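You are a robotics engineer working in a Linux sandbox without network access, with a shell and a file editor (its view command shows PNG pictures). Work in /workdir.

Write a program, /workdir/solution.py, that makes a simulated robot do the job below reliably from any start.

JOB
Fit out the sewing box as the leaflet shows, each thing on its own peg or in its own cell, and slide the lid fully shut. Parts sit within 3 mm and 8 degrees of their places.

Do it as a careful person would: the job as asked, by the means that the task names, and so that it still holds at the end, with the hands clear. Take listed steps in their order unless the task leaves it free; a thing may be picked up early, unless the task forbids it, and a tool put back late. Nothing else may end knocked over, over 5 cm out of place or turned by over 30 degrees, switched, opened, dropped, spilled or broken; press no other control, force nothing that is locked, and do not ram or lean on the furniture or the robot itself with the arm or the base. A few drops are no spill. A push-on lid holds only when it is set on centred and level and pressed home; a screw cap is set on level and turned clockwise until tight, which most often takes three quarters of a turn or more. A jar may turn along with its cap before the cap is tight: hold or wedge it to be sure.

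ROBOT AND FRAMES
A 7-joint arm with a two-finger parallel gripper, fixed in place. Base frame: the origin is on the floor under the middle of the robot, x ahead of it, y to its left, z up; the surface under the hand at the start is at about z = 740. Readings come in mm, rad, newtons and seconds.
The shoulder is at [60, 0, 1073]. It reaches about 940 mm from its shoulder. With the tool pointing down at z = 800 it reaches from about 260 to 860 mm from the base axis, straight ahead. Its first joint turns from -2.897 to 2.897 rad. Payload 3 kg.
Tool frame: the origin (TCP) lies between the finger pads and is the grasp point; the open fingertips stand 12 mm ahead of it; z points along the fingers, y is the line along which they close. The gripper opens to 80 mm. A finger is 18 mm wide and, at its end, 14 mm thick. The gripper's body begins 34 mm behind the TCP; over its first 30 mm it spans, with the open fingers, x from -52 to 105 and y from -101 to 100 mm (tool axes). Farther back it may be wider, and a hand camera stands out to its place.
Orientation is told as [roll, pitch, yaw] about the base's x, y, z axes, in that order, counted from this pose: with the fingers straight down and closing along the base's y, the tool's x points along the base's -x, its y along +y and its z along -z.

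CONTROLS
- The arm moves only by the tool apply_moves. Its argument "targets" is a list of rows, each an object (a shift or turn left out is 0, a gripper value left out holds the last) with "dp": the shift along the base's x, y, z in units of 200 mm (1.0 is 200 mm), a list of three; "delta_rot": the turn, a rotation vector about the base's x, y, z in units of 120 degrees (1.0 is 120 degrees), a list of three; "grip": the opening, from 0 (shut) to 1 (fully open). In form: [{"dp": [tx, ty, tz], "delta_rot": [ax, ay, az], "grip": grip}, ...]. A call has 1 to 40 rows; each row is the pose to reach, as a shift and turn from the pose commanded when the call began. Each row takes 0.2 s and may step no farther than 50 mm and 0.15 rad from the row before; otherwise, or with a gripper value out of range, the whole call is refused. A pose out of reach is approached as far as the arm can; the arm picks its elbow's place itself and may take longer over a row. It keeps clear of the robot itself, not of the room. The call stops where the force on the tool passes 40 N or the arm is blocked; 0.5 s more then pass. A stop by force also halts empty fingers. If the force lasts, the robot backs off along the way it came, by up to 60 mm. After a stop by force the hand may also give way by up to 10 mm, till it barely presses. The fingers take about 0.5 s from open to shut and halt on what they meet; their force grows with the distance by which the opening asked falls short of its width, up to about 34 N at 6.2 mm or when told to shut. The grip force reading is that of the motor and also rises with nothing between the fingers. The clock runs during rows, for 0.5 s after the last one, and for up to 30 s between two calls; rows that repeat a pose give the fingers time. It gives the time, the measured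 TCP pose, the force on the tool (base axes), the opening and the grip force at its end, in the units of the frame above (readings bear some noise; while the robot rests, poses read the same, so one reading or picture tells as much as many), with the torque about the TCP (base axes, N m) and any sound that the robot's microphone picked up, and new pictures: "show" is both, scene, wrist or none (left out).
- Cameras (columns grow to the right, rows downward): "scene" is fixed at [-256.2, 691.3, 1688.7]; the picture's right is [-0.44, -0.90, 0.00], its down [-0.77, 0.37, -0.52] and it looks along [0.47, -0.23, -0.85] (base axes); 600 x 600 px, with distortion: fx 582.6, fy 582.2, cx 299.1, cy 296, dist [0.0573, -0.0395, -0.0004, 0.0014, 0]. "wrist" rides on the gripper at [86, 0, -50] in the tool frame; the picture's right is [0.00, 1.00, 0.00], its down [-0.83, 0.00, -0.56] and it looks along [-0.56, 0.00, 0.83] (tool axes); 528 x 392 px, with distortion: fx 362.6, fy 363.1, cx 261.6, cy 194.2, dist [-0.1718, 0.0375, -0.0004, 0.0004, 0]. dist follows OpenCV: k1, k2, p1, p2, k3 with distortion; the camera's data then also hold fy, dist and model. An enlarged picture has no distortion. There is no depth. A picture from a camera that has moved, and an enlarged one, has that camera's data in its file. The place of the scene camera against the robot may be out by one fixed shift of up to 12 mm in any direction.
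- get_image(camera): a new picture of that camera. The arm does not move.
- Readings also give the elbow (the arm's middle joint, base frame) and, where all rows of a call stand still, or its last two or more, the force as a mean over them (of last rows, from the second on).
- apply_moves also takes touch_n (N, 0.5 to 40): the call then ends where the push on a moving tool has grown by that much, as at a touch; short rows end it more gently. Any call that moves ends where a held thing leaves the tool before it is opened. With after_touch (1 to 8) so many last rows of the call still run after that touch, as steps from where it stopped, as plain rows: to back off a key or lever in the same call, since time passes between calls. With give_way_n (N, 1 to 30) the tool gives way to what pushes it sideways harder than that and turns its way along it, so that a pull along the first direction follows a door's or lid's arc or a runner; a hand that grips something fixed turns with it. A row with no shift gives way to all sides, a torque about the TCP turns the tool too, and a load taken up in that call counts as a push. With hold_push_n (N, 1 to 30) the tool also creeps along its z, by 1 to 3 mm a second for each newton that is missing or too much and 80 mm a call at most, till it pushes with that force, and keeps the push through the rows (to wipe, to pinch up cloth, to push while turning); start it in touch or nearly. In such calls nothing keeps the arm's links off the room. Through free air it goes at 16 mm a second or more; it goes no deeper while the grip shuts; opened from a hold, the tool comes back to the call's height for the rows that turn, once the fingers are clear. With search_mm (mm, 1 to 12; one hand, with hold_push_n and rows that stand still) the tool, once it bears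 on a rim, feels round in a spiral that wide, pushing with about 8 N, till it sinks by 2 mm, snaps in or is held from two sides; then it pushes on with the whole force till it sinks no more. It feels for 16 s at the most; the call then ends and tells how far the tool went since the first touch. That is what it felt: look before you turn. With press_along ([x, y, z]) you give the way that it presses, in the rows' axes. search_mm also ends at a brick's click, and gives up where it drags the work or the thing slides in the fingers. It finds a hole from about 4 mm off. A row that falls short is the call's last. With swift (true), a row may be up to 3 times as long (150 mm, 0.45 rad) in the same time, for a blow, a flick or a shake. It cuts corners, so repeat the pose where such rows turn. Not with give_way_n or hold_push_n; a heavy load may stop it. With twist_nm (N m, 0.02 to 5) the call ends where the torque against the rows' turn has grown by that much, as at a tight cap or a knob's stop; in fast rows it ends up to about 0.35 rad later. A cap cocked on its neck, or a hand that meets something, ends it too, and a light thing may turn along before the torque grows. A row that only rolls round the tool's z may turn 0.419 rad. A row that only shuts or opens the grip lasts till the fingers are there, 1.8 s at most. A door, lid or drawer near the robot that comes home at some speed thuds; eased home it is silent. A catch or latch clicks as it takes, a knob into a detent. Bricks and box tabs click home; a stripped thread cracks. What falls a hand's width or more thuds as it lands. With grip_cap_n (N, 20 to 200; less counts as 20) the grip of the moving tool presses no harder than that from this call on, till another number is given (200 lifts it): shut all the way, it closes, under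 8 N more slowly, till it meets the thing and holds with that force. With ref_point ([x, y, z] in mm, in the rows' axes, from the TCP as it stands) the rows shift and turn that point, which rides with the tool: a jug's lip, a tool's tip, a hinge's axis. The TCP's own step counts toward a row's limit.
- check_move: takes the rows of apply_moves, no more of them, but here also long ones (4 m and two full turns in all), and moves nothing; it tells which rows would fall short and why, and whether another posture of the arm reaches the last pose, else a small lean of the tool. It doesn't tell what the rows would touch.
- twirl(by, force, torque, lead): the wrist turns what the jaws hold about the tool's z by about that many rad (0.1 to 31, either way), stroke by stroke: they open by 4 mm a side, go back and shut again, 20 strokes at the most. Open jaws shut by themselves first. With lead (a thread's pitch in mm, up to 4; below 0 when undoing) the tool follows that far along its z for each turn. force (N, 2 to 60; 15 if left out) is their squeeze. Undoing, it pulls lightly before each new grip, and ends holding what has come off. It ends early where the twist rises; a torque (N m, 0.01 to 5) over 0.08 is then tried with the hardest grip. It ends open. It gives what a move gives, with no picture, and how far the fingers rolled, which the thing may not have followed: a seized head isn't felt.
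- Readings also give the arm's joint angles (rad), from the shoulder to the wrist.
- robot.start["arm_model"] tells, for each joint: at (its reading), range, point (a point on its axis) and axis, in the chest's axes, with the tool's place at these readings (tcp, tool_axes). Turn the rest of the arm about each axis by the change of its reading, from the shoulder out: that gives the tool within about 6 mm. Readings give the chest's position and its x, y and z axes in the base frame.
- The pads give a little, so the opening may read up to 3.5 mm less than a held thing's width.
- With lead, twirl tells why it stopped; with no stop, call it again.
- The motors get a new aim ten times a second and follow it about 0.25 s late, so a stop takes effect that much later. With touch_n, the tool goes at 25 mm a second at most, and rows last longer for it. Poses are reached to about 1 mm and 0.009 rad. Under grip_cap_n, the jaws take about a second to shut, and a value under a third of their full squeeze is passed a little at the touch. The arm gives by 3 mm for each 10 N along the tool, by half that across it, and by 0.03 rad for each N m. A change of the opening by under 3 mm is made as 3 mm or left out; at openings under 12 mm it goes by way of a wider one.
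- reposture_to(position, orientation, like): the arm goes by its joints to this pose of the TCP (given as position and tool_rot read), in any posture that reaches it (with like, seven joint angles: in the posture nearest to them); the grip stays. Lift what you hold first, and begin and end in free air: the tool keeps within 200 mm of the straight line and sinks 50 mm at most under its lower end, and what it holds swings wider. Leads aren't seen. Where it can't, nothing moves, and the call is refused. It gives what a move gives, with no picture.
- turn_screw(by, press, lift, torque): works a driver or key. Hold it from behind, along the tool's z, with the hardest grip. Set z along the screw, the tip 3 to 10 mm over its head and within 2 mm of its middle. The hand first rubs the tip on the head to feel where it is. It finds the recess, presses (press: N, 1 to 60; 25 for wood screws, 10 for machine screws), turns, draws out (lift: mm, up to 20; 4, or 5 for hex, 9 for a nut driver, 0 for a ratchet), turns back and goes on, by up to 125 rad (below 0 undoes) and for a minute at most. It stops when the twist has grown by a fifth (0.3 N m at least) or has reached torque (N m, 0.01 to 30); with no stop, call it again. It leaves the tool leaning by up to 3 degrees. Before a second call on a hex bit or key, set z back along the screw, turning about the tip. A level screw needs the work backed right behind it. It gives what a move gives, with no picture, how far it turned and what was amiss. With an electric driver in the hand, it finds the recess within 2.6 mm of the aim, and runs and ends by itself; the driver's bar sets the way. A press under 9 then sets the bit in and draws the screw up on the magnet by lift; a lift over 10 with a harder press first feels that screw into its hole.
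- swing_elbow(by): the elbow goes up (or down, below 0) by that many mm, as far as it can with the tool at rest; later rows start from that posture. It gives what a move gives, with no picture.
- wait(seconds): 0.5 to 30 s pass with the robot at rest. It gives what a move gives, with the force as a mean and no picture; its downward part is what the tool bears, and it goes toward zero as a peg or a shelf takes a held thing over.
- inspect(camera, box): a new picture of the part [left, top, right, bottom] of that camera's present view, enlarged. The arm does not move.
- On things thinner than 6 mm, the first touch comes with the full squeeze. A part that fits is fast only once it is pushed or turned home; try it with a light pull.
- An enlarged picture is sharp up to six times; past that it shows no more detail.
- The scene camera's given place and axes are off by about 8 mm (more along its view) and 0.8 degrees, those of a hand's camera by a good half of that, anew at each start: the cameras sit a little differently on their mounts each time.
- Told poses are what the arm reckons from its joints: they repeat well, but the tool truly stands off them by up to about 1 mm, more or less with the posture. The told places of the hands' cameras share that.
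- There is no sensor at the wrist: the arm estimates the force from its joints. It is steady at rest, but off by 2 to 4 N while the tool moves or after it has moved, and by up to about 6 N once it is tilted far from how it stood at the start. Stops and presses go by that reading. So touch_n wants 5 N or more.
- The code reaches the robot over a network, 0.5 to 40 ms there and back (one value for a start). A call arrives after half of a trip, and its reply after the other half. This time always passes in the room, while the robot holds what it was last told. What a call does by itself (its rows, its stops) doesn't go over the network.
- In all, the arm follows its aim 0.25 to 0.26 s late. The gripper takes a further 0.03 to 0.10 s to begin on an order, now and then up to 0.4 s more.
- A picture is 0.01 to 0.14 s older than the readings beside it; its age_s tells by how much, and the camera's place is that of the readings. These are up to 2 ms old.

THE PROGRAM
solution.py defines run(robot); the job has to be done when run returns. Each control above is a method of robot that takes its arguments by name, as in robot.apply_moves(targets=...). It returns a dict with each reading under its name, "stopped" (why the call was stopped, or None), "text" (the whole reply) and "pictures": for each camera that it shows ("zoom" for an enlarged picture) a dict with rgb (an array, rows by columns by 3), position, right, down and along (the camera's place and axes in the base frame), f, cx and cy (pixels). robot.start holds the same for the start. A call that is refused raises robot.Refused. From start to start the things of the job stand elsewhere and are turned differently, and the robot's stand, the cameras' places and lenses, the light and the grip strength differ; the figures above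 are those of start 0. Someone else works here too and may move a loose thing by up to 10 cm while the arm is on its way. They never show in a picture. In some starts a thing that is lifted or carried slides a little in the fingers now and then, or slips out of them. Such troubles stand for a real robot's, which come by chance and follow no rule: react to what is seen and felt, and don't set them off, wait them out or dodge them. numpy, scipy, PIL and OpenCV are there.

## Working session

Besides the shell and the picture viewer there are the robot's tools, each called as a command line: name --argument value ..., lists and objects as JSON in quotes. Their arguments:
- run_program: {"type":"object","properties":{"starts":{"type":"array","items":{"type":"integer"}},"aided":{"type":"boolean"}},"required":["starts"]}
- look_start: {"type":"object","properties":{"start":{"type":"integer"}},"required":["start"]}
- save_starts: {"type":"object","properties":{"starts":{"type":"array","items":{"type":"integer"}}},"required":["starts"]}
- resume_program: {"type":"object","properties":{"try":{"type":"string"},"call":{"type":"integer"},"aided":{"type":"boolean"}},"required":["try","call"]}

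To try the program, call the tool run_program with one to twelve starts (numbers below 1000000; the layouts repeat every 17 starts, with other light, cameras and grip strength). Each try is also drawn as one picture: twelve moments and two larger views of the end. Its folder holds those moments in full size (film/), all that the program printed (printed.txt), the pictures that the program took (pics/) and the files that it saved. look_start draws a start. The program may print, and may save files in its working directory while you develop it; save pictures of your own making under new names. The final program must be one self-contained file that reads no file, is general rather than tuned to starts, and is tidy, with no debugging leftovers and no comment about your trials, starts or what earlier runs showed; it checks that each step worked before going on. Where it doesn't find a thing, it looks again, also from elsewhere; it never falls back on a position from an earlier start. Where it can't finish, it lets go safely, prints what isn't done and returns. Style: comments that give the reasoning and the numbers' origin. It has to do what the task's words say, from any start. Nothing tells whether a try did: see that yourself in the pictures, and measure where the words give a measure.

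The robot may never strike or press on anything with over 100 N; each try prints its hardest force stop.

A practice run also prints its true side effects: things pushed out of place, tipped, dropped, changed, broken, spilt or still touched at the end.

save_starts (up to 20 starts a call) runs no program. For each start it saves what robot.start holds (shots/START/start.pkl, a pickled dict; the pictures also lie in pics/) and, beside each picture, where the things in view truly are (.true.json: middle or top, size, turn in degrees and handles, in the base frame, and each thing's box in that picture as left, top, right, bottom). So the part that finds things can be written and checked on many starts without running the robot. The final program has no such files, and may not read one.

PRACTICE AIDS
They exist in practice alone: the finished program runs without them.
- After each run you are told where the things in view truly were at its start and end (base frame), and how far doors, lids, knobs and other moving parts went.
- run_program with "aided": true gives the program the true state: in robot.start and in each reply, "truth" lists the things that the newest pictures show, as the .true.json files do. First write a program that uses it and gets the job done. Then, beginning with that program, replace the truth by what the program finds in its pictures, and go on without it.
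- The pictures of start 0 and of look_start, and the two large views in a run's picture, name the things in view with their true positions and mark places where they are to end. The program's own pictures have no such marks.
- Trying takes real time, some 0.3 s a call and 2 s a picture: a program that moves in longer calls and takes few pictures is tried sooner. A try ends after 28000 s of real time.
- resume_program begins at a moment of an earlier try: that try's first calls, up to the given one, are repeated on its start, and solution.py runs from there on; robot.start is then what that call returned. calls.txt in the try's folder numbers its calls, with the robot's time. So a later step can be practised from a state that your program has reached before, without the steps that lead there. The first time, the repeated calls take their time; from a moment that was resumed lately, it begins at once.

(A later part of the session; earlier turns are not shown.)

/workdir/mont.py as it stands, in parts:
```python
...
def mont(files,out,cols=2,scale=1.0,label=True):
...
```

```bash
cd /workdir && cat src/g_job.py; cat dev/trace.py dev/rp.py dev/lib.py dev/sub.py dev/u1.py mont.py
```

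```text
# --------------------------------------------------------------------- job

class Fitting(Part):
    """A part with its place on a base, which is the box or the bobbin block.

    Where the fingers don't fit beside it, it is let go up to drop mm above its
    seat; guided tells that a peg or groove then leads it down.
    """

    def __init__(self, kind, base, place, drop, guided=True):
        super().__init__(kind)
        self.base, self.place, self.drop, self.guided = base, shift(*place[:3]) @ turn(Z, sum(place[3:])), drop, guided

    @property
    def home(self):
        return self.base.pose @ self.place

    def errors(self):
        """How far it is from its place: mm and degrees."""
        home, axes = self.home, slice(2, 3) if len(self.kind.alike) >= len(SPINS) else slice(0, 3)
        off = [(home[:3, axes] * (self.pose @ same)[:3, axes]).sum(0).min() for same in self.kind.alike]
        return norm(self.middle - carry(home, self.shape.middle)), np.degrees(np.arccos(min(max(off), 1)))

    def is_home(self):
        """Within the task's 3 mm and 8 degrees, less a little for the measuring."""
        if self.pose is None or self.base.pose is None:
            return False
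        mm, degrees = self.errors()
        return mm < 2.5 and degrees < 7


def leaflet_steps(box):
    """The parts in the leaflet's order, each with its place as the leaflet shows it."""
    block = Fitting(BLOCK, box, (0, CELL_Y, FLOOR), 22, False)
    return [
        Fitting(LONG, box, (0, LONG_Y, FLOOR), 0),
        *(Fitting(SHORT, box, (x, CELL_Y, FLOOR, 90), 0) for x in (-SHORT_X, SHORT_X)),
        *(Fitting(reel, box, (x, PEG_Y, FLOOR), 24) for reel, x in zip(REELS, PEG_XS)),
        Fitting(THIMBLE, box, (POST_X, PEG_Y, POST_SEAT), 10),
        block,
        *(Fitting(BOBBIN, block, (*pin, BLOCK_TOP), 10) for pin in PINS),
        Fitting(TAPE, box, (74.75, CELL_Y, FLOOR), 22, False),
        Fitting(CUSHION, box, (-74.75, CELL_Y, FLOOR), 30, False),
    ]


class Job:
    def __init__(self, robot):
        self.box, self.lid = Part(BOX), Part(LID)
        self.steps = leaflet_steps(self.box)
        self.bench = Bench(robot, [self.box, Part(RACK), self.lid, *self.steps])
        self.arm = self.bench.arm

    # ---- planning

    def takes(self, part, pose, grips):
        """The options for taking the part from a pose; the pads need 3 mm of play each."""
        if len(part.kind.alike) >= len(SPINS) and angle(pose[:3, 2], Z) % 180 > 3:
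            # Spin a round thing in thought so that one of the grips closes level.
            pose = pose @ turn(Z, heading(pose[2, :2]))
        poses = [pose @ same for same in part.kind.alike]
        return Options(grips, poses, 0, self.bench.obstacles(part), 6)

    def seats(self, part):
        """The poses, on its base, at which the part may be let go, and their costs."""
        drops = np.arange(0.3, part.drop + 1, max(part.drop / 9, 1.2))
        poses = [shift(z=drop) @ part.place @ same for drop in drops for same in part.kind.alike]
        return poses, np.repeat(drops, len(part.kind.alike)) * (0.15 if part.guided else 0.5)

    def gives(self, part, grips):
        """The options for setting the part in; the pads open by 2 mm each."""
        poses, costs = self.seats(part)
        return Options(grips, [part.base.pose @ pose for pose in poses], costs, self.bench.obstacles(part), 4)

    def parks(self, part, grips, stance):
        """The options for setting the part down on a free spot in this stance."""
        poses = [spun @ part.kind.grounded(stance) @ shift(*-part.shape.middle[:2]) for spun in SPINS]
        pose, part.pose = part.pose, None
        if part.shape.radius < 30:
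            spots = self.bench.free_spots([part.shape.skin[:14]]) * len(poses)
        else:
            spots = self.bench.free_spots([carry(p, part.shape.skin[:14]) for p in poses[:len(poses) // 2]]) * 2
        part.pose = pose
        poses = [shift(z=0.3) @ spot @ pose for spot, pose in zip(spots, poses) if spot is not None]
        if not poses:
            raise Stuck("there is no free spot on the board")
        return Options(grips, poses, 0, self.bench.obstacles(part), 8)

    def choose(self, part):
        """A plan for the part's next move, and whether that move ends in its place."""
        grips = part.kind.grips
        takes, gives = self.takes(part, part.pose, grips), self.gives(part, grips)
        direct = Plan(takes, gives)
        # Standing it up first is a second move, worth it only for a much better plan.
        if direct.cost < Plan(gives).cost + 9:
            return direct, True
        upright = Plan(takes, self.parks(part, grips, np.eye(4)))
        if np.isfinite(direct.cost) and direct.cost < upright.cost + Plan(gives).cost:
            return direct, True
        if np.isfinite(upright.cost):
            return upright, False
        # Upside down it takes two quarter turns.
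        return Plan(takes, self.parks(part, grips, turn(Y, 90))), False

    # ---- handling

    def pick(self, part, plan):
        """Take the part; False if it has moved meanwhile or isn't held as planned."""
        arm, bench, width = self.arm, self.bench, plan.grip.width
        relative = inv(part.pose) @ plan.tools[0]
        opening = width + 6 + 2 * np.clip(plan.rooms[0] - 3, 0, 4)
        if not bench.travel(shift(z=50) @ plan.tools[0], opening):
            return False
        view, cover = bench.snap(), bench.cover(part)
        pose = refine(part.shape, part.pose, [view] + part.views, spread_of(0.5, 15 / part.shape.radius), cover)
        if view.sees(carry(pose, part.kind.core), cover).mean() > 0.5 \
                and likeness(part.kind, pose, [view], cover) < 0.2:
            return False
        tool = pose @ relative
        arm.go(shift(z=45) @ tool)
        if arm.feel(tool) or norm(arm.pose[:3, 3] - tool[:3, 3]) < 1.5:
            arm.grip(0)
            # The pads give, so the opening reads up to 3.5 mm under the width.
            if width - 4.5 < arm.opening < width + 2 and arm.opening > 1:
                bench.held, bench.hold = part, inv(arm.pose) @ pose
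                bench.hold[1, 3] = (inv(relative))[1, 3]        # the pads have centred it
                self.grasped = arm.opening
                arm.rise(45)
                return self.still_held()
            arm.grip(opening)
        arm.rise(50)
        return False

    def still_held(self):
        if self.arm.opening < max(0.8, self.grasped - 3):
            self.bench.held.pose = self.arm.pose @ self.bench.hold
            self.bench.held = None
        return self.bench.held is not None

    def measure_hold(self, view):
        """See how the part sits in the fingers.  It can slide along the pads and pivot
        between them, so those are left loose; a wider fit is tried in case it has."""
        bench, fits = self.bench, []
        part, axes = bench.held, view.tool[:3, :3]
        for mm, degrees, handicap in ((0.7, 1.0, 1.0), (3.0, 6.0, 0.9)):
            degrees = min(degrees, 120 * mm / part.shape.radius)
            spread = spread_of((mm, 0.3, mm), (0.4, degrees, 0.4), axes, axes)
            pose = refine(part.shape, view.tool @ bench.hold, [view], spread)
            fits.append((handicap * likeness(part.kind, pose, [view]), pose))
        score, pose = max(fits, key=lambda pair: pair[0])
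        if score > 0.2:
            part.pose, bench.hold = pose, inv(view.tool) @ pose
        return score

    def measure_base(self, base, view):
        """Measure the box, and the block in it, in the picture that also shows the held part."""
        bench = self.bench
        for part in dict.fromkeys([self.box, base]):
            cover = bench.cover(part)
            pose = refine(part.shape, part.pose, [view], spread_of((1, 1, 0.1), (0.02, 0.02, 0.3)), cover)
            if likeness(part.kind, pose, [view], cover) < 0.1:
                return False
            if part is self.box:
                bench.move_box(pose)
            part.pose = pose
        return True

    def let_go(self, opening):
        part = self.bench.held
        part.pose, self.bench.held = self.arm.pose @ self.bench.hold, None
        self.arm.grip(opening)
        self.arm.rise(50)

    def set_in(self, part, plan):
        """Carry the held part to its place, aim by a picture, and lower it by feel."""
        arm, bench = self.arm, self.bench
        seats, choice = self.seats(part)[0], plan.picks[-1]
        above = self.box.pose[2, 3] + RIM + 12 - (part.base.pose @ part.place)[2, 3]
        bench.travel(shift(z=above - seats[choice][2, 3] + part.place[2, 3]) @ plan.tools[-1])
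        if not self.still_held():
            return
        view = bench.snap()
        self.measure_hold(view)
        self.measure_base(part.base, view)
        plan = Plan(self.gives(part, [Grip(inv(bench.hold), plan.grip.width)]))
        if np.isinf(plan.cost):
            return self.set_down(part, None)
        tool = plan.tools[0]
        for aside in ((0, 0), (1.3, 0), (-1.3, 0), (0, 1.3), (0, -1.3)):
            goal = shift(*(self.box.pose[:3, :2] @ aside)) @ tool
            bench.travel(raised(goal, arm.aim[2, 3])) if not any(aside) else arm.go(raised(goal, arm.aim[2, 3]))
            seated = arm.feel(goal, 35 if part.guided else 10) or arm.pose[2, 3] < goal[2, 3] + 2
            if not self.still_held():
                return
            if seated:
                self.let_go(plan.grip.width + 4 + 2 * np.clip(plan.rooms[0] - 3, 0, 3))
                part.pose = part.home
                return
            arm.rise(5)
        arm.rise(above)
        self.set_down(part, None)

    def set_down(self, part, plan):
        """Stand the held part on a free spot, to be taken again from there."""
        arm, bench = self.arm, self.bench
        width = self.grasped + 2
        if plan is None:
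            plan = Plan(self.parks(part, [Grip(inv(bench.hold), width)], np.eye(4)))
        goal = plan.tools[-1] @ inv(plan.grip.pose)
        bench.travel(shift(z=30) @ plan.tools[-1])
        if not self.still_held():
            return
        planned = plan.tools[-1]
        self.measure_hold(bench.snap())
        same = min(part.kind.alike, key=lambda s: norm(rotvec(goal, planned @ bench.hold @ s)))
        tool = goal @ inv(bench.hold @ same)
        arm.go(shift(z=20) @ tool)
        arm.feel(shift(z=-0.8) @ tool)
        self.let_go(width + 10)

    def install(self, part):
        """Move the part until a look shows it in its place."""
        for _ in range(9):
            if not self.bench.locate(part):
                return False
            if part.is_home():
                return True
            plan, final = self.choose(part)
            if np.isinf(plan.cost):
                return False
            if self.pick(part, plan):
                (self.set_in if final else self.set_down)(part, plan)
        return False

    def run(self):
        self.bench.take_stock()
        for part in self.steps:
            self.install(part)


def run(robot):
    Job(robot).run()


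# ======================= development trace (not part of the final program)
import time as _time, pickle as _pickle, traceback as _tb, resource as _res
np.set_printoptions(suppress=True, precision=1, linewidth=200)
_S = {"pics": [], "events": [], "job": None, "truth": [], "clock": 0}
_out = open("trace.txt", "w")
def _say(*a):
    print(f"[{_S['clock']:.0f}s p{len(_S['pics'])}]", *a, file=_out, flush=True)
class _Spy:
    def __init__(self, robot): self.r = robot; self.start = robot.start; self.Refused = robot.Refused
    def __getattr__(self, name):
        def call(**k):
            r = getattr(self.r, name)(**k); _S["clock"] = r.get("clock", _S["clock"])
            for c, p in r.get("pictures", {}).items():
                _S["pics"].append((c, {a: b for a, b in p.items() if a != "rgb"}, _S["job"].arm.opening if _S["job"] else 80))
            if r.get("truth"): _S["truth"] = r["truth"]
            if name == "apply_moves" and (r["stopped"] or "out of reach" in r["text"]):
                _say("   STOP", str(r["stopped"])[:110], r["position"], r["ft_force"], r["gripper_width"], [l[:150] for l in r["text"].split("\n") if "reach" in l or "sound" in l])
            elif name == "apply_moves" and "sound" in r["text"]:
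                _say("   ", [l[:150] for l in r["text"].split("\n") if "sound" in l])
            if name == "check_move" and _S.get("cm", 0) < 3: _S["cm"] = _S.get("cm", 0) + 1; _say("check", {a: b for a, b in r.items() if a != "pictures"})
            return r
        return call
def _event(name, part=None, **k):
    b = _S["job"].bench
    _S["events"].append(dict(name=name, pic=len(_S["pics"]), part=None if part is None else b.parts.index(part), poses=[None if p.pose is None else p.pose.copy() for p in b.parts],
        held=None if b.held is None else b.parts.index(b.held), hold=None if b.hold is None else b.hold.copy(), tool=b.arm.pose.copy(), truth=_S["truth"], **k))
def _true(part):
    key = {"box": "sewing box", "bobbin": "cream bobbin", "tape measure": "tape"}.get(part.kind.name, part.kind.name.replace(" reel", " silk"))
    ts = [t for t in _S["truth"] if key in t["name"]]
    if not ts or part.pose is None: return ""
    t = min(ts, key=lambda t: norm(part.middle - t["centre"]))
    return f"| est-true {part.middle - t['centre']} tilt {t['tilt']} yaw {t['yaw']}"
def _where(part):
    if part.pose is None: return "NONE"
    return f"{carry(inv(_S['job'].box.pose), part.middle)} tilt {angle(part.pose[:3, 2], Z):.0f} yaw {heading(part.pose[:3, 0]):.0f}"
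def _tool(T):
    return f"(tilt {angle(T[:3, 2], -Z):.0f} spin {spin(T):.0f} r {norm((T[:3, 3] - SHOULDER)[:2]):.0f})"
def _wrap(cls, name, after):
    if not hasattr(cls, name): return
    f = getattr(cls, name)
    def g(self, *a, **k):
        before = _S["job"].bench.hold if _S["job"] else None
        r = f(self, *a, **k); _S["before"] = before; after(self, r, *a); return r
    setattr(cls, name, g)
def _stock(b, r):
    _S["camera"] = (b.camera.error, b.camera.gains, b.camera.table_warmth); _S["board"] = b.board
    _S["extras"] = [[(t.shape.solids, t.pose) for t in ts] for ts in (b.ground, b.leaflet, b.clutter)]
    _say("stock box", b.box.pose[:3, 3], "offset", b.arm.offset, "leaflet", len(b.leaflet), "missing", [p.kind.name for p in b.parts if p.pose is None]); _event("stock")
_wrap(Bench, "take_stock", _stock)
_wrap(Bench, "fit", lambda b, r, part, *a: _S.setdefault("sc", []).append(f"fit{r[0]:.2f}"))
_wrap(Bench, "find", lambda b, r, part, *a: _S.setdefault("sc", []).append("find" + ",".join(f"{x[0]:.2f}" for x in r[:3])))
def _loc(b, r, part, *a):
    e = part.errors() if r and hasattr(part, "errors") and part.base.pose is not None else (99, 0)
    _say("locate", part.kind.name, " ".join(_S.pop("sc", [])[-6:]), _where(part) if e[0] > 9 else f"HOME err {e[0]:.1f} mm {e[1]:.1f} deg {carry(inv(part.home), part.middle) - part.shape.middle}", _true(part)); _event("locate", part)
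_wrap(Bench, "locate", _loc)
_wrap(Job, "choose", lambda j, r, part: _say(f"  plan final={r[1]} cost {r[0].cost:.1f} grip {r[0].grip.cost:.1f} w {r[0].grip.width} rooms {np.array(r[0].rooms)}", *map(_tool, r[0].tools)))
_wrap(Job, "pick", lambda j, r, part, plan: (_say("  pick", r, "opening", j.arm.opening), _event("pick", part)))
def _hold(j, r, view):
    h0, h1, m = _S["before"], j.bench.hold, j.bench.held.shape.middle
    _say(f"  hold {r:.2f} moved {carry(h1, m) - carry(h0, m)} turned {np.degrees(rotvec(h0, h1))}", _true(j.bench.held)); _event("hold", j.bench.held)
_wrap(Job, "measure_hold", _hold)
_wrap(Job, "measure_base", lambda j, r, base, view: _say("  base", r, j.box.pose[:3, 3], f"{heading(j.box.pose[:3, 0]):.1f}"))
_let = Job.let_go
def _let_go(self, *a):
    part = self.bench.held; P = self.arm.pose @ self.bench.hold
    _say("  let go", a, "off home", carry(inv(part.home), carry(P, part.shape.middle)) - part.shape.middle if hasattr(part, "home") else "", "force", self.arm.force); _event("let", part)
    return _let(self, *a)
Job.let_go = _let_go
_init = Job.__init__
def _new(self, robot):
    _init(self, robot); _S["job"] = self
    if _ONLY: self.steps = [p for i, p in enumerate(self.steps) if i in _ONLY]
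Job.__init__ = _new
_run = run
def run(robot):
    try:
        _run(_Spy(robot))
    except Exception:
        _say(_tb.format_exc()); print(_tb.format_exc()[-600:])
    finally:
        u = _res.getrusage(_res.RUSAGE_SELF); _say(f"end cpu {u.ru_utime:.0f}s mem {u.ru_maxrss / 1000:.0f} MB")
        _S.pop("job"); _pickle.dump(_S, open("trace.pkl", "wb"))
from lib import *
import cv2
exec(src('z'))
class Replay:
    def __init__(s,d):
        d=glob.glob(f'/workdir/runs/{d}*')[0]; s.S=S=pickle.load(open(d+'/trace.pkl','rb')); s.ev=S['events']
        s.files=[f for f in sorted(glob.glob(d+'/pics/*.png'),key=lambda f:int(f.split('/')[-1].split('_')[0])) if not f.split('/')[-1].startswith('000')]
        class R: start=pickle.load(open('/workdir/shots/0/start.pkl','rb'))
        s.job=Job(R()); s.b=b=s.job.bench; b.camera.error,b.camera.gains,b.camera.table_warmth=S['camera']; b.board=S['board']
        def mk(sol,pose):
            sh=Shape(1); sh.solids=sol; return Thing(sh,pose)
        b.ground,b.leaflet,b.clutter=[[mk(*t) for t in ts] for ts in S['extras']]
    def view(s,n):
        "n counts from 1, as p<n> in the trace"
        c,p,o=s.S['pics'][n-1]; return View(dict(p,rgb=cv2.imread(s.files[n-1])[:,:,::-1].copy()),s.b.camera,o)
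    def at(s,e):
        b=s.b
        for p,P in zip(b.parts,e['poses']): p.pose=None if P is None else P.copy()
        b.held=None if e['held'] is None else b.parts[e['held']]; b.hold=e['hold']; b.arm.pose=b.arm.aim=e['tool']
        return None if e['part'] is None else b.parts[e['part']]
    def event(s,pic,name=None): return [e for e in s.ev if e['pic']==pic and name in (None,e['name'])][0]
import sys,pickle,glob,json,time
sys.path.insert(0,'/workdir'); sys.path.insert(0,'/workdir/meas')
from mont import mont
import numpy as np
np.set_printoptions(suppress=True,precision=2,linewidth=220)
def src(upto='z'):
    return ''.join(open(f).read() for f in sorted(glob.glob('/workdir/src/*.py')) if f.split('/')[-1][0]<=upto)
def survey(s):
    d=glob.glob(f'/workdir/runs/01[01]_start{s}')[0]
    L=pickle.load(open(d+'/log.pkl','rb')); D={}; n='start'
    for c,p,*r in L:
        if c=='name': n=p
        else: D.setdefault(n,[]).append(p)
    truth,c,yaw=pickle.load(open(d+'/truth.pkl','rb'))
    return D,truth,c,yaw
def draw(view,items,scale=1,crop=None):
    """items: (shape,pose)"""
    import cv2
    from numpy.linalg import inv
    im=view.rgb[:,:,::-1]; o=np.zeros(2)
    if crop is not None:
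        c=view.project(np.array(crop[0],float)); h=int(crop[1]*view.scale(np.array(crop[0],float))); o=np.round(c-h)
        im=cv2.getRectSubPix(np.ascontiguousarray(im),(2*h+1,2*h+1),(float(o[0]+h),float(o[1]+h))); scale=crop[2]/(2*h+1)
    im=cv2.resize(im,None,fx=scale,fy=scale,interpolation=cv2.INTER_CUBIC)
    for shape,pose in items:
        P=shape.outline((inv(pose)@np.r_[view.eye,1])[:3])[0]; P=P@pose[:3,:3].T+pose[:3,3]; P=P[view.sees(P)]
        for u in view.project(P)-o:
            cv2.circle(im,tuple(np.round(((u+.5)*scale-.5)*16).astype(int)),8,(0,255,0),-1,cv2.LINE_AA,4)
    return im
def sub(f,a,b):
    f='/workdir/src/'+f if '/' not in f else f
    s=open(f).read(); assert s.count(a)==1,(f,a,s.count(a)); open(f,'w').write(s.replace(a,b))
from rp import *
r=Replay('012'); b=r.b; print(len(r.files),len(r.S['pics']))
B0=r.event(38)['poses'][0]; res={}
for e in r.ev:
    if e['name'] in('locate','hold') and e['pic']>16:
        part=r.at(e)
        if part.pose is None or not b.in_box(part.middle): continue
        vs=[r.view(e['pic']-i) for i in range(2 if e['name']=='locate' else 1)]
        out=[]
        for V in ([[v] for v in vs]+([vs] if len(vs)>1 else [])):
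            P=refine(BOX.shape,b.box.pose,V,spread_of((1,1,1),(.02,.02,.3)),b.cover(b.box)); D=inv(B0)@P
            out.append(f"{D[:3,3]} {heading(D[:3,0]):.2f}")
        if e['pic']<70 or e['pic']>124: print(e['pic'],e['name'][:3],' | '.join(out))
ims=[]
for n in (24,30,36,83):
    e=r.event(n,'hold'); part=r.at(e); v=r.view(n); ims.append(draw(v,[(BOX.shape,b.box.pose),(part.shape,part.pose)],1.5)[60:-60,60:-60])
mont(ims,'/workdir/v/a.png',2)
import sys, cv2, numpy as np
def mont(files,out,cols=2,scale=1.0,label=True):
    ims=[cv2.imread(f) if isinstance(f,str) else f for f in files]
    ims=[cv2.resize(i,None,fx=scale,fy=scale,interpolation=cv2.INTER_CUBIC if scale>1 else cv2.INTER_AREA) for i in ims]
    h=max(i.shape[0] for i in ims); w=max(i.shape[1] for i in ims)
    rows=(len(ims)+cols-1)//cols
    M=np.zeros((rows*h,cols*w,3),np.uint8)
    for k,i in enumerate(ims):
        if label and isinstance(files[k],str): cv2.putText(i,files[k].split('/')[-1][:-4],(4,14),0,0.45,(0,0,255),1)
        M[k//cols*h:k//cols*h+i.shape[0],k%cols*w:k%cols*w+i.shape[1]]=i
    cv2.imwrite(out,M)
if __name__=='__main__':
    mont(sys.argv[4:],sys.argv[1],int(sys.argv[2]),float(sys.argv[3]))
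```

```bash
cd /workdir && ls runs && ls runs/012_start0 && cut -c1-200 runs/012_start0/trace.txt
```

```text
002_start1
003_start0
004_start0
005_start0
006_start0
007_start0
008_start0
009_start15
010_start17
010_start18
010_start19
010_start20
010_start21
010_start22
010_start23
010_start24
010_start25
011_start26
011_start27
011_start28
011_start29
011_start30
011_start31
011_start32
011_start33
012_start0
calls.txt
film
film.png
pics
printed.txt
solution.py
trace.pkl
trace.txt
[75s p14]    STOP stopped in row 7: the force on the tool changed by as much as was asked; the commanded pose now lies on the ro [397.5, 339.3, 761.2] [-1.0, 0.6, 1.4] 0.0 []
[76s p14] stock box [352.4 571.3 747.9] offset [ 0.6  0.4 -1.3] leaflet 1 missing []
[84s p16] locate long divider find0.70 find0.68 find0.66 find0.70 find0.84,0.82,0.80 fit0.69 [-384.6  -45.8    8.7] tilt 0 yaw -136 | est-true [ 1.1  0.4 -0.5] tilt 0 yaw -136.0
[84s p16]   plan final=True cost 4.1 grip 0.6 w 5 rooms [10.   6.3] (tilt 15 spin -92 r 805) (tilt 15 spin 28 r 655)
[95s p17]   pick True opening 4.1
[99s p18]   hold 0.52 moved [0.6 0.1 0.4] turned [-0.3  0.1 -0.1] | est-true [0.9 0.5 0. ] tilt 0 yaw -44.0
[99s p18]   base True [352.4 571.2 748.1] -44.5
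[107s p18]   let go (np.float64(15.0),) off home [-0.1 -0.2 -0.2] force [-1.6 -0.8  2.6]
[115s p20] locate long divider fit0.52 find0.52 HOME err 0.8 mm 0.1 deg [ 0.4  0.3 -0.6] | est-true [ 0.6  1.1 -0.5] tilt 0 yaw -45.0
[129s p22] locate short divider fit0.50 find0.50 [-249.9  -38.9   24. ] tilt 0 yaw 45 | est-true [-0.1 -0.4  0. ] tilt 0 yaw 45.0
[129s p22]   plan final=True cost 0.0 grip 0.0 w 5 rooms [ 8.3 10. ] (tilt 0 spin -83 r 724) (tilt 0 spin -66 r 628)
[138s p23]   pick True opening 4.1
[142s p24]   hold 0.35 moved [0.2 0.1 0.3] turned [-0.3 -0.2 -0. ] | est-true [-0.4 -0.3  0.6] tilt 1 yaw 46.0
[142s p24]   base True [352.4 571.4 748.2] -44.6
[146s p24]    STOP stopped in row 12: the force on the tool changed by as much as was asked; the commanded pose now lies on the r [305.7, 578.0, 818.3] [-2.9, 0.2, 0.6] 4.1 []
[150s p24]    STOP stopped in row 5: the force on the tool changed by as much as was asked; the commanded pose now lies on the ro [307.5, 576.7, 818.6] [-2.2, -0.7, 0.3] 4.1 []
[153s p24]    STOP stopped in row 6: the force on the tool changed by as much as was asked; the commanded pose now lies on the ro [306.0, 578.5, 818.4] [-1.0, -0.4, 0.8] 4.1 []
[157s p24]    STOP stopped in row 5: the force on the tool changed by as much as was asked; the commanded pose now lies on the ro [306.3, 578.7, 818.8] [-3.2, -1.9, 0.6] 4.1 []
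[163s p24]   let go (np.float64(15.0),) off home [-0.7 -0.2 -0. ] force [-0.6 -0.1 -0.7]
[171s p26] locate short divider fit0.45 find0.45 HOME err 0.7 mm 0.1 deg [-0.3 -0.4 -0.5] | est-true [-0.2  0.3 -0.3] tilt 0 yaw 45.0
[180s p28] locate short divider fit0.51 find0.51 [-200.   -37.9   22.9] tilt 0 yaw 45 | est-true [ 0.4  0.8 -0.9] tilt 0 yaw 45.0
[180s p28]   plan final=True cost 0.2 grip 0.0 w 5 rooms [ 7.4 10. ] (tilt 0 spin -79 r 696) (tilt 0 spin -60 r 605)
[188s p29]   pick True opening 4.2
[192s p30]   hold 0.36 moved [0.6 0.2 0.1] turned [-0.1  0.1  0.2] | est-true [ 0.2  0.8 -0. ] tilt 0 yaw 46.0
[192s p30]   base True [353.  572.1 748.1] -44.7
[197s p30]    STOP stopped in row 12: the force on the tool changed by as much as was asked; the commanded pose now lies on the r [359.5, 526.5, 816.0] [-1.9, -0.3, -0.2] 4.2 []
[202s p30]   let go (np.float64(15.0),) off home [ 0.1 -1.3  0.1] force [-1.7  0.9 -1.5]
[211s p32] locate short divider fit0.47 find0.49 HOME err 1.6 mm 0.1 deg [-0.6 -1.4 -0.2] | est-true [-0.4  0.  -0.1] tilt 0 yaw 45.0
[218s p34] locate pink reel fit0.62 [266.7  59.8  17.5] tilt 0 yaw -0 | est-true [ 0.6  0.8 -0.3] tilt 0 yaw -177.0
[218s p34]   plan final=True cost 11.7 grip 4.9 w 25.9 rooms [10.  3.] (tilt 15 spin -99 r 674) (tilt 15 spin -23 r 709)
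[233s p35]   pick True opening 24.7
[238s p36]   hold 0.61 moved [0.7 0.2 0.9] turned [-0.2 -0.2  0.1] | est-true [0.8 0.  0.3] tilt 1 yaw -71.0
[238s p36]   base True [353.3 571.4 748.2] -44.6
[243s p36]   let go (np.float64(32.404345152257285),) off home [-0.7 -0.3 24.6] force [-1.5 -0.1  1.1]
[253s p38] locate pink reel fit0.56 find0.58 HOME err 0.3 mm 0.0 deg [-0.1  0.3 -0.2] | est-true [ 0.8  0.2 -0.1] tilt 0 yaw -71.0
[259s p40] locate orange reel fit0.66 [165.1  17.5  17.2] tilt 0 yaw -0 | est-true [ 0.1  0.9 -0.5] tilt 0 yaw 160.0
[259s p40]   plan final=True cost 3.2 grip 0.4 w 25.9 rooms [9.3 6.5] (tilt 0 spin -78 r 631) (tilt 0 spin -65 r 696)
[271s p41]   pick True opening 24.1
[274s p42]   hold 0.50 moved [0.3 0.1 1. ] turned [ 0.1  0.2 -0. ] | est-true [ 0.   0.3 -0.2] tilt 0 yaw -169.0
[274s p42]   base True [353.3 571.6 748.2] -44.6
[280s p42]   let go (np.float64(35.9),) off home [ 0.3 -0.1 16.2] force [-0.5 -0.8  0. ]
[288s p44] locate orange reel fit0.62 HOME err 0.8 mm 0.0 deg [ 0.3  0.4 -0.6] | est-true [ 0.1  0.7 -0.4] tilt 0 yaw -154.0
[295s p46] locate green reel fit0.67 [147.4  89.9  17.3] tilt 0 yaw -0 | est-true [ 0.4  0.3 -0.5] tilt 0 yaw 132.0
[295s p46]   plan final=True cost 3.1 grip 0.4 w 25.9 rooms [9.7 6.9] (tilt 0 spin -64 r 704) (tilt 0 spin -46 r 684)
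[304s p47]   pick True opening 24.5
[306s p48]   hold 0.59 moved [0.2 0.2 1.1] turned [-0.1  0.2  0. ] | est-true [-0.1  0.4 -0.3] tilt 1 yaw 163.0
[306s p48]   base True [353.  571.6 748.1] -44.6
[316s p48]   let go (np.float64(35.9),) off home [-0.2 -0.1 16.2] force [-1.5 -0.4  0.7]
[326s p50] locate green reel fit0.67 HOME err 0.5 mm 0.0 deg [ 0.4  0.2 -0.3] | est-true [ 0.6  0.1 -0.2] tilt 0 yaw -46.0
[332s p52] locate purple reel fit0.64 [203.5  83.5  17.5] tilt 0 yaw -0 | est-true [ 0.6  0.2 -0.3] tilt 0 yaw 133.0
[332s p52]   plan final=True cost 3.2 grip 0.4 w 25.9 rooms [10.   6.6] (tilt 0 spin 15 r 696) (tilt 0 spin -43 r 673)
[340s p53]   pick True opening 24.5
[343s p54]   hold 0.52 moved [0.2 0.1 1.5] turned [ 0.2  0.4 -0. ] | est-true [-0.1  0.5  0.2] tilt 0 yaw 89.0
[343s p54]   base True [353.3 571.7 748.1] -44.6
[349s p54]   let go (np.float64(35.9),) off home [ 0.1 -0.2 16.6] force [-1.6 -1.1  0.2]
[356s p56] locate purple reel fit0.63 HOME err 0.6 mm 0.0 deg [ 0.1  0.1 -0.6] | est-true [ 0.5  0.9 -0.5] tilt 0 yaw 89.0
[364s p58] locate thimble fit0.62 [303.6 178.3   1.8] tilt 0 yaw -0 | est-true [ 0.6  0.6 -0.2] tilt 0 yaw -154.0
[364s p58]   plan final=True cost 11.9 grip 1.4 w 16.5 rooms [8.2 1.3] (tilt 15 spin -52 r 796) (tilt 15 spin -54 r 662)
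[378s p59]   pick True opening 14.5
[382s p60]   hold 0.53 moved [0.3 0.1 1.2] turned [ 0.1  0.1 -0. ] | est-true [ 0.9  0.6 -1.2] tilt 0 yaw -138.0
[382s p60]   base True [353.3 571.8 748.1] -44.7
[387s p60]   let go (np.float64(20.5),) off home [ 0.5 -0.1  9.9] force [-0.6  0.8 -0.3]
[395s p62] locate thimble fit0.47 find0.16,0.16,0.16 HOME err 1.1 mm 0.0 deg [ 0.6 -0.1 -0.9] | est-true [ 0.7  0.8 -0.4] tilt 0 yaw -138.0
[404s p64] locate bobbin block fit0.60 find0.60 [-187.7 -250.1   14.5] tilt 0 yaw 69 | est-true [-0.1  0.  -0.3] tilt 0 yaw -111.0
[404s p64]   plan final=True cost 11.2 grip 1.9 w 36.2 rooms [10.   5.9] (tilt 0 spin 24 r 519) (tilt 0 spin -64 r 599)
[417s p65]   pick True opening 35.0
[421s p66]   hold 0.30 moved [-1.3  0.2  0.9] turned [-0.1 -1.3  0.1] | est-true [ 1.2  1.6 -0.8] tilt 0 yaw 136.0
[421s p66]   base True [353.2 571.7 748. ] -44.6
[425s p66]   let go (np.float64(43.044621563044124),) off home [ 0.3 -0.  15.3] force [-1.9 -0.6  0.4]
[434s p68] locate bobbin block fit0.41 find0.41,0.15 HOME err 0.7 mm 0.1 deg [ 0.4 -0.1 -0.6] | est-true [ 0.1  0.8 -0. ] tilt 0 yaw 135.0
[443s p70] locate bobbin fit0.74 [ 247.7 -235.8    6.2] tilt 0 yaw 0 | est-true [ 0.1  0.9 -0.5] tilt 0 yaw -158.0
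[443s p70]   plan final=True cost 20.5 grip 4.9 w 20.2 rooms [8.9 0.8] (tilt 0 spin 23 r 381) (tilt 0 spin 103 r 593)
[449s p71]   pick False opening 34.2
[460s p75] locate bobbin fit0.00 find find0.62 fit0.71 [ 277.1 -144.7    6.6] tilt 0 yaw 0 | est-true [ 1.   0.1 -0.2] tilt 0 yaw -161.0
[460s p75]   plan final=True cost 20.5 grip 4.9 w 20.2 rooms [9.2 0.8] (tilt 0 spin 55 r 476) (tilt 0 spin 103 r 593)
[472s p76]   pick True opening 18.0
[476s p77]   hold 0.53 moved [0.5 0.  0.7] turned [-0.1  2.   0. ] | est-true [1.5 1.2 0.2] tilt 0 yaw -86.0
[476s p77]   base True [353.4 571.1 748.1] -44.5
[487s p77]   let go (np.float64(24.2),) off home [-0.1  0.5 10.2] force [-1.7 -0.5  0.9]
[496s p79] locate bobbin fit0.51 find0.52 HOME err 1.3 mm 0.0 deg [ 0.4 -0.3  1.2] | est-true [ 0.7  0.5 -0.5] tilt 0 yaw 95.0
[503s p81] locate bobbin fit0.71 [248.8 -76.    6.3] tilt 0 yaw 0 | est-true [ 0.6  0.5 -0.5] tilt 0 yaw -30.0
[503s p81]   plan final=True cost 17.4 grip 4.9 w 20.2 rooms [8.9 1. ] (tilt 0 spin -24 r 540) (tilt 0 spin -50 r 603)
[513s p82]   pick True opening 19.0
[516s p83]   hold 0.43 moved [-2.2  0.2  3.1] turned [ 0.  -1.7  0. ] | est-true [ 1.6  2.7 -1.6] tilt 0 yaw -30.0
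[516s p83]   base True [353.3 571.6 748.1] -44.6
[522s p83]   let go (np.float64(25.500302081928066),) off home [-0.   0.1  9.6] force [-2.2 -0.3  0.6]
[612s p101]    STOP None [228.1, 802.1, 858.9] [-0.2, 0.4, -0.3] 80.1 ['out of reach, approached as far as the arm can: row 18 (row 18: the arm is stretched; short by 6.0 mm and 0.017 rad)']
[614s p102]    STOP None [227.0, 802.4, 858.2] [-0.7, 0.5, -0.6] 80.1 ['out of reach, approached as far as the arm can: row 1 (row 1: the arm is stretched; short by 39.0 mm and 0.105 rad)']
[672s p112] locate bobbin find0.17,0.17,0.17 find0.26,0.25,0.19 fit0.11 find0.17,0.16 find0.46,0.21 fit0.00 NONE 
[678s p114] locate bobbin fit0.72 [ 197.9 -246.     6.4] tilt 0 yaw 0 | est-true [ 0.6  0.5 -0.4] tilt 0 yaw 167.0
[678s p114]   plan final=True cost 13.1 grip 4.9 w 20.2 rooms [6.7 1.6] (tilt 15 spin 61 r 368) (tilt 15 spin -106 r 628)
[689s p115]   pick True opening 18.2
[696s p116]   hold 0.52 moved [-0.3 -0.   0.4] turned [ 0.   0.2 -0. ] | est-true [-0.2  0.5 -0.1] tilt 0 yaw 19.0
[696s p116]   base True [353.2 571.9 748.1] -44.6
[701s p116]   let go (np.float64(24.2),) off home [-0.1 -0.4  9.7] force [-0.9  0.   0.3]
[710s p118] locate bobbin fit0.63 HOME err 1.2 mm 0.0 deg [-0.4 -0.4  1. ] | est-true [ 0.3  0.5 -0.8] tilt 0 yaw 16.0
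[717s p120] locate bobbin fit0.72 [ 149.3 -259.1    6. ] tilt 0 yaw -0 | est-true [ 0.4  0.6 -0.8] tilt 0 yaw 14.0
[717s p120]   plan final=True cost 14.5 grip 4.9 w 20.2 rooms [6.2 1.4] (tilt 15 spin 68 r 358) (tilt 15 spin -19 r 636)
[727s p121]   pick True opening 18.0
[732s p122]   hold 0.47 moved [-0.4  0.1  0.7] turned [ 0.3  1.2 -0.1] | est-true [ 0.1  0.7 -0.2] tilt 2 yaw -63.0
[732s p122]   base True [353.5 571.4 748.1] -44.5
[737s p122]   let go (np.float64(24.2),) off home [ 0.4  0.1 10. ] force [-0.7  0.5  1.6]
[746s p124] locate bobbin fit0.60 find0.60 HOME err 1.1 mm 0.0 deg [-0.6 -0.   0.9] | est-true [ 0.7  0.1 -0.9] tilt 0 yaw -61.0
[754s p126] locate tape measure fit0.71 [ 356.8 -203.2    9.5] tilt 0 yaw -0 | est-true [ 0.6  0.4 -0.3] tilt 0 yaw 50.0
[754s p126]   plan final=True cost 31.6 grip 2.8 w 50 rooms [8.4 0.7] (tilt 15 spin 71 r 441) (tilt 15 spin -6 r 600)
[768s p127]   pick True opening 48.3
[772s p128]   hold 0.71 moved [-0.4  0.   0.9] turned [ 0.2 -0.1  0.1] | est-true [ 0.7  0.7 -0.9] tilt 0 yaw 6.0
[772s p128]   base True [353.8 571.3 748.2] -44.5
[776s p128]   let go (np.float64(54.0),) off home [ 0.8 -0.5 22.2] force [-1.9  1.3  0.3]
[784s p130] locate tape measure fit0.68 HOME err 1.1 mm 0.0 deg [ 0.   1.1 -0.3] | est-true [ 0.6  1.  -0.1] tilt 0 yaw 6.0
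[791s p132] locate pincushion fit0.46 find0.46 [-333.1 -262.2   17. ] tilt 0 yaw 0 | est-true [ 0.5 -0.1 -1.8] tilt 0 yaw -21.0
[791s p132]   plan final=True cost 20.3 grip 2.8 w 49.6 rooms [5.8 2. ] (tilt 15 spin 34 r 630) (tilt 15 spin 61 r 644)
[803s p133]   pick True opening 48.5
[807s p134]   hold 0.64 moved [-0.6  0.3 -0.6] turned [ 0.3 -0.4 -0.1] | est-true [ 0.7  0.4 -0.3] tilt 1 yaw -26.0
[807s p134]   base True [353.6 571.  748.2] -44.5
[811s p134]   let go (np.float64(53.6),) off home [-0.3  0.1 23.4] force [-2.2  0.4  0.7]
[819s p136] locate pincushion fit0.52 find0.51 HOME err 1.6 mm 0.0 deg [ 0.2  1.1 -1.2] | est-true [-0.   0.5 -1.1] tilt 0 yaw -26.0
[819s p136] end cpu 151s mem 388 MB
```

```bash
cd /workdir && ls exp meas dev; ls runs/008_start0/pics | grep zoom | head -80 | tr '\n' ' '; ls runs/008_start0; cat shots/0/pics/*scene*.true.json 2>/dev/null | head -c 3500
```

```text
dev:
cal.pkl
cal15.pkl
chk.py
lib.py
o1.txt
o2.txt
prof.out
rp.py
sub.py
t1.py
t2.py
t3.py
t4.py
t5.py
t6.py
t7.py
t8.py
t9.py
trace.py
u1.py

exp:
base.py
e1.py
e2.py
e3.py
e4.py
e5.py

meas:
box.py
box0.pkl
box1.pkl
box2.py
box3.py
eng.py
ld.py
parts.py
parts2.py
parts3.py
parts4.py
004_zoom.json 004_zoom.png 009_zoom.json 009_zoom.png 014_zoom.json 014_zoom.png 019_zoom.json 019_zoom.png 024_zoom.json 024_zoom.png 028_zoom.json 028_zoom.png 034_zoom.json 034_zoom.png 038_zoom.json 038_zoom.png 044_zoom.json 044_zoom.png 048_zoom.json 048_zoom.png 054_zoom.json 054_zoom.png 058_zoom.json 058_zoom.png 064_zoom.json 064_zoom.png 068_zoom.json 068_zoom.png 074_zoom.json 074_zoom.png 078_zoom.json 078_zoom.png 084_zoom.json 084_zoom.png 089_zoom.json 089_zoom.png 094_zoom.json 094_zoom.png 098_zoom.json 098_zoom.png 103_zoom.json 103_zoom.png 108_zoom.json 108_zoom.png 113_zoom.json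 113_zoom.png 117_zoom.json 117_zoom.png 122_zoom.json 122_zoom.png 127_zoom.json 127_zoom.png 132_zoom.json 132_zoom.png 136_zoom.json 136_zoom.png 141_zoom.json 141_zoom.png 145_zoom.json 145_zoom.png 150_zoom.json 150_zoom.png 154_zoom.json 154_zoom.png 159_zoom.json 159_zoom.png 163_zoom.json 163_zoom.png 167_zoom.json 167_zoom.png 172_zoom.json 172_zoom.png 176_zoom.json 176_zoom.png 179_zoom.json 179_zoom.png 182_zoom.json 182_zoom.png 186_zoom.json 186_zoom.png calls.txt
film
film.png
log.pkl
pics
printed.txt
solution.py
{"time_s": 0.0, "things": [{"name": "walnut sewing box", "centre": [352.0, 571.0, 778.0], "size": [236.0, 151.0, 59.0], "yaw": -45.0, "tilt": 0, "foot_top_z": [749.0, 808.0], "box": [150, 204, 278, 343]}, {"name": "long divider", "centre": [45.0, 808.0, 757.0], "size": [219.0, 10.0, 34.0], "yaw": -136.0, "tilt": 0, "foot_top_z": [740.0, 774.0], "box": [87, 452, 219, 510]}, {"name": "short divider", "centre": [147.0, 719.0, 772.0], "size": [79.0, 5.0, 34.0], "yaw": 45.0, "tilt": 0, "foot_top_z": [755.0, 789.0], "box": [157, 387, 206, 410]}, {"name": "short divider", "centre": [183.0, 684.0, 772.0], "size": [79.0, 5.0, 34.0], "yaw": 45.0, "tilt": 0, "foot_top_z": [755.0, 789.0], "box": [170, 361, 217, 383]}, {"name": "pink silk reel", "centre": [584.0, 426.0, 766.0], "size": [26.0, 25.0, 34.0], "yaw": -177.0, "tilt": 0, "foot_top_z": [749.0, 783.0], "box": [234, 156, 248, 176]}, {"name": "orange silk reel", "centre": [483.0, 467.0, 766.0], "size": [26.0, 25.0, 34.0], "yaw": 160.0, "tilt": 0, "foot_top_z": [749.0, 783.0], "box": [235, 196, 250, 217]}, {"name": "green silk reel", "centre": [521.0, 532.0, 766.0], "size": [26.0, 25.0, 34.0], "yaw": 132.0, "tilt": 0, "foot_top_z": [749.0, 783.0], "box": [198, 193, 213, 210]}, {"name": "purple silk reel",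 "centre": [556.0, 488.0, 766.0], "size": [26.0, 25.0, 34.0], "yaw": 133.0, "tilt": 0, "foot_top_z": [749.0, 783.0], "box": [213, 175, 227, 195]}, {"name": "brass thimble", "centre": [694.0, 485.0, 750.0], "size": [18.0, 17.0, 21.0], "yaw": -154.0, "tilt": 0, "foot_top_z": [740.0, 761.0], "box": [194, 141, 203, 153]}, {"name": "bobbin block", "centre": [44.0, 526.0, 763.0], "size": [56.0, 66.0, 29.0], "yaw": -111.0, "tilt": 0, "foot_top_z": [749.0, 778.0], "box": [296, 384, 333, 428]}, {"name": "cream bobbin", "centre": [477.0, 342.0, 755.0], "size": [20.0, 20.0, 12.0], "yaw": -30.0, "tilt": 0, "foot_top_z": [749.0, 760.0], "box": [294, 185, 304, 197]}, {"name": "cream bobbin", "centre": [364.0, 229.0, 755.0], "size": [20.0, 20.0, 12.0], "yaw": -158.0, "tilt": 0, "foot_top_z": [749.0, 760.0], "box": [369, 205, 379, 216]}, {"name": "cream bobbin", "centre": [277.0, 282.0, 755.0], "size": [20.0, 20.0, 12.0], "yaw": 14.0, "tilt": 0, "foot_top_z": [749.0, 760.0], "box": [366, 245, 378, 257]}, {"name": "cream bobbin", "centre": [321.0, 257.0, 755.0], "size": [20.0, 20.0, 12.0], "yaw": 167.0, "tilt": 0, "foot_top_z": [749.0, 760.0], "box": [367, 224, 378, 236]}, {"name": "red pincushion", "centre": [-68.0, 618.0, 767.0], "size": [50.0, 50.0, 36.0], "yaw": -21.0, "tilt": 0, "foot_top_z": [749.0, 784.0], "box": [277, 476, 311, 512]}, {"name": "round tape measure", "centre": [465.0, 176.0, 758.0], "size": [50.0, 50.0, 18.0], "yaw": 50.0, "tilt": 0, "foot_top_z": [749.0, 767.0], "box": [359, 156, 384, 178]}]}
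```

```bash
cd /workdir && ls runs/008_start0/pics | grep zoom.png | sed -n '49,68p' | tr '\n' ' '; python3 mont.py v/a.png 5 0.55 $(ls runs/008_start0/pics/*zoom.png | sed -n '49,68p'); cat exp/e4.py | head -80
```

```text
226_zoom.png 230_zoom.png 234_zoom.png 239_zoom.png 243_zoom.png 248_zoom.png 252_zoom.png 256_zoom.png 261_zoom.png 265_zoom.png 269_zoom.png 272_zoom.png 274_zoom.png 276_zoom.png 279_zoom.png 281_zoom.png 284_zoom.png 285_zoom.png 287_zoom.png 288_zoom.png def run(robot):
    a=A(robot)
    c=np.array([651,50,0.]); u=np.array([0,-1.,0]); v=np.array([1.,0,0])
    B=lambda x,y,z:c+u*x+v*y+[0,0,z]
    def around(name,pt,half,views,d=190):
        a.log.append(('name',name,0,0,0))
        for yaw,pitch in views:
            if a.p[2]<930: a.go(a.p*[1,1,0]+[0,0,930])
            R=ori(yaw,pitch); tp=np.array(pt)-R@np.array([-.5623,0,.827])*d-R@np.array([85.5,0,-50])
            a.fly([tp[0],tp[1],max(930,tp[2])],yaw,pitch)
            r=a.fly(tp,yaw,pitch)
            if half: a.zoom(pt,half)
            else: a.pic()
            if r['stopped'] or np.abs(a.err).max()>2: print(name,yaw,pitch,r['stopped'],a.err)
    a.fly(B(0,-150,1000),0)
    around('box',B(0,0,780),0,[(0,0),(0,25),(-70,0),(90,10),(135,30),(180,34)],270)
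    around('cushion',B(-280,-179,767),50,[(0,-15),(-50,0),(110,30),(150,0)])
    around('short',B(-200,-38,772),62,[(0,-10),(-50,0),(90,-15),(110,30),(180,0)])
    around('rack',B(-250,-38,762),105,[(0,0),(-50,0),(90,0),(180,30)],240)
    around('long',B(-283,39,766),130,[(0,0),(180,0),(90,0),(180,30)],220)
    around('longc',B(-283+36,39,766),35,[(0,-10),(180,-10),(180,30),(120,0)],190)
    around('longe',B(-283+100,39,766),35,[(0,-10),(180,-10),(90,0)],190)
    a.log.append(('name','leaflet',0,0,0))
    a.fly(a.p*[1,1,0]+[0,0,1000],90)
    a.fly(B(0,-30,1030),0,-25); a.pic()
    a.fly(B(80,-30,1030),0,-25); a.pic()
    for b in [(176,131,352,261),(88,131,264,261),(88,200,264,330),(176,200,352,330),(264,200,440,330)]: a.upd(robot.inspect(camera='wrist',box=list(b)))
    a.fly(B(-80,-30,1030),0,-25); a.pic()
    def probe(pt,yaw,pitch,roll,z0,z1,g=30):
        a.fly(B(*pt,900),yaw,pitch,roll); a.go(B(*pt,z0),ori(yaw,pitch,roll),grip=g)
        r=a.go(B(*pt,z1),ori(yaw,pitch,roll),step=1.2,touch_n=5)
        print('probe',yaw,pitch,roll,'z',a.p[2],r['stopped'],r['ft_force'],r['ft_torque'],r['joint angles'],r['gripper_width'])
        a.go(B(*pt,900),ori(yaw,pitch,roll))
    probe((250,-50),0,0,0,775,750)
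    probe((250,-50),0,0,0,775,750,0)
    for pitch in (20,40,50,60): probe((250,-50),-90,pitch,0,790,750)
    for pitch in (-20,-30,-40): probe((230,-50),90,pitch,0,790,750)
    for roll in (15,25,35): probe((250,-50),0,0,roll,795,750,10)
    a.fly(B(140,-30,900),0)
    a.go(B(145,-30,790),ori(0),grip=0)
    r=a.go(B(127,-30,790),ori(0),step=1,touch_n=8); print('push',r['text'])
    a.go(B(145,-30,790),ori(0)); a.go(B(145,-30,900),ori(0),show='both')
    a.save()
```

View /workdir/v/a.png

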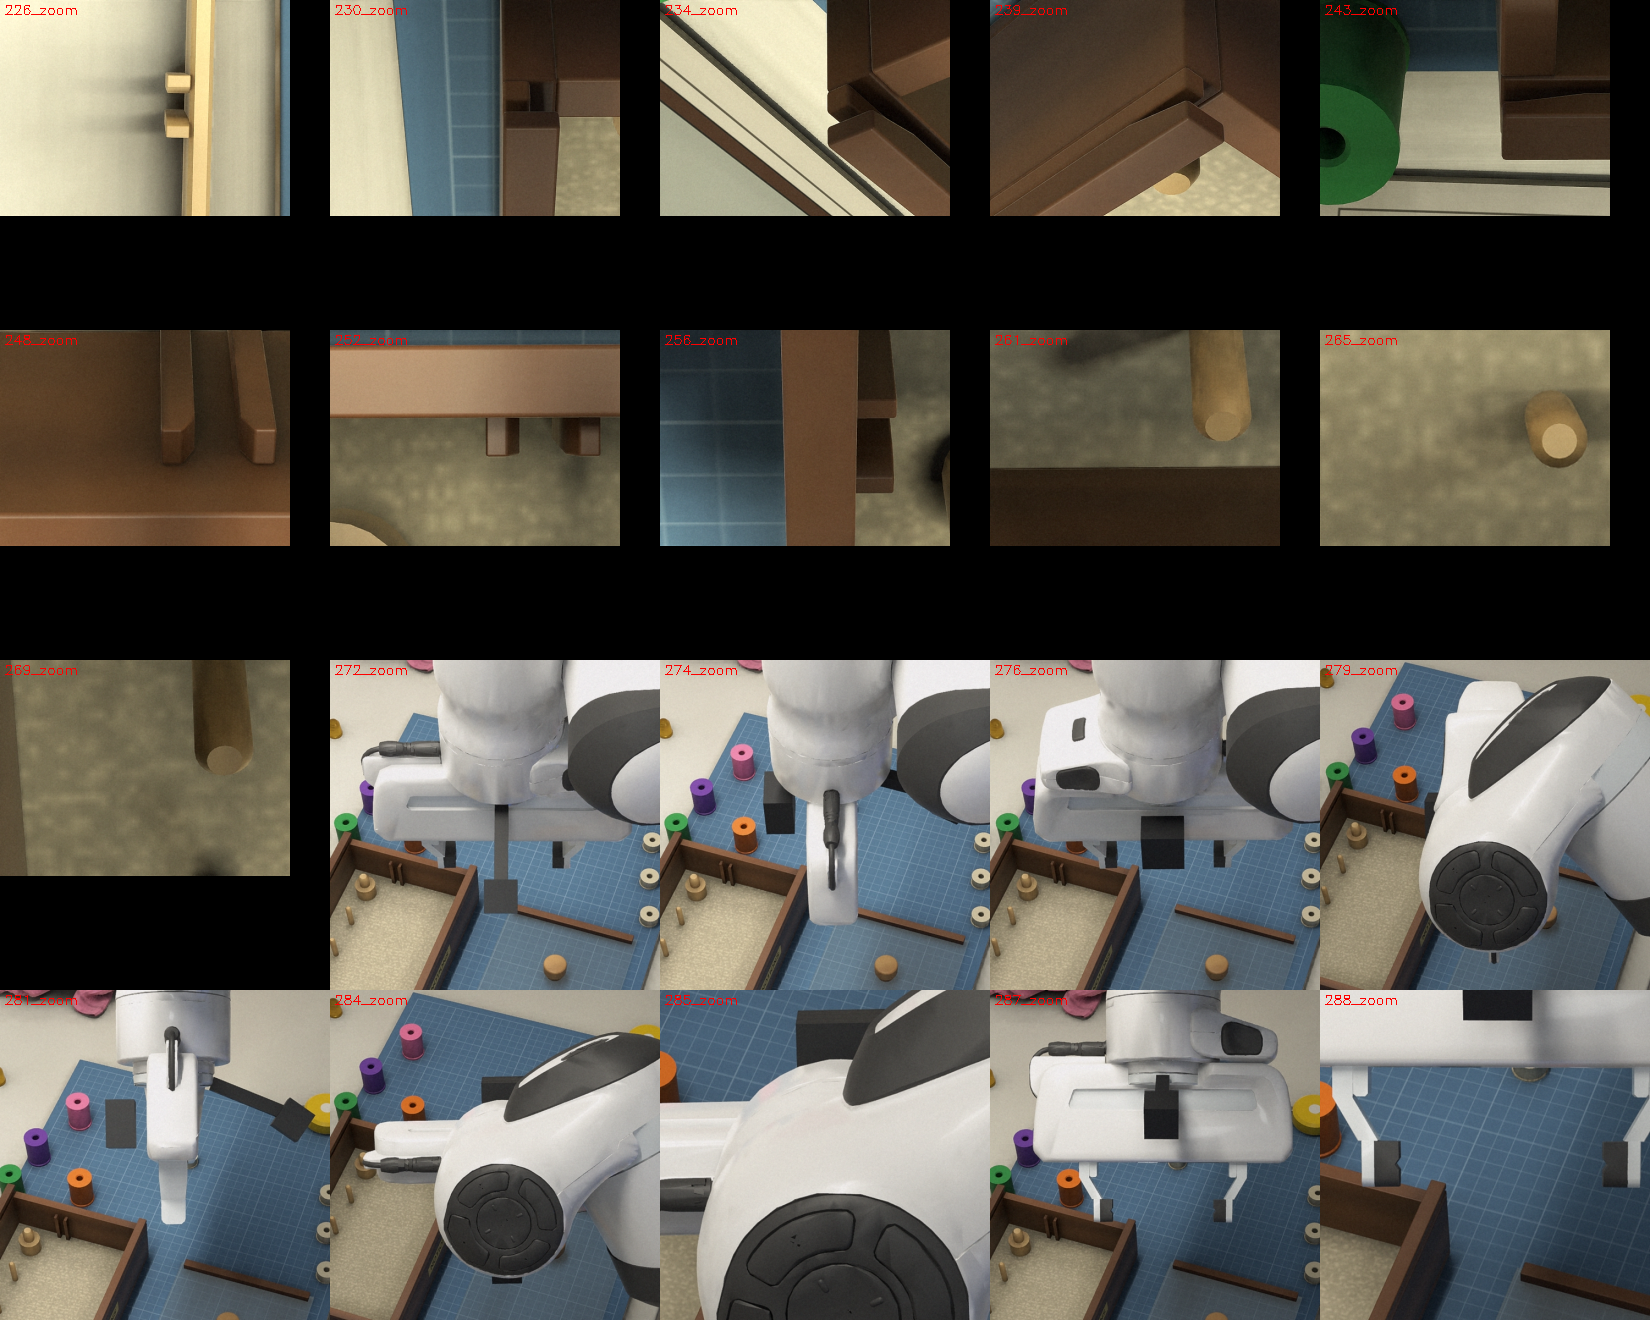

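```bash
cd /workdir && python3 - <<'E'
import cv2,numpy as np
from mont import mont
ims=[]
for n in (230,234,239,243):
    i=cv2.imread(f'runs/008_start0/pics/{n}_zoom.png').astype(np.float32)/255
    ims.append((255*i**0.55).astype(np.uint8))
mont(ims,'v/a.png',2,1.3)
E
```

```text
(no output)
```

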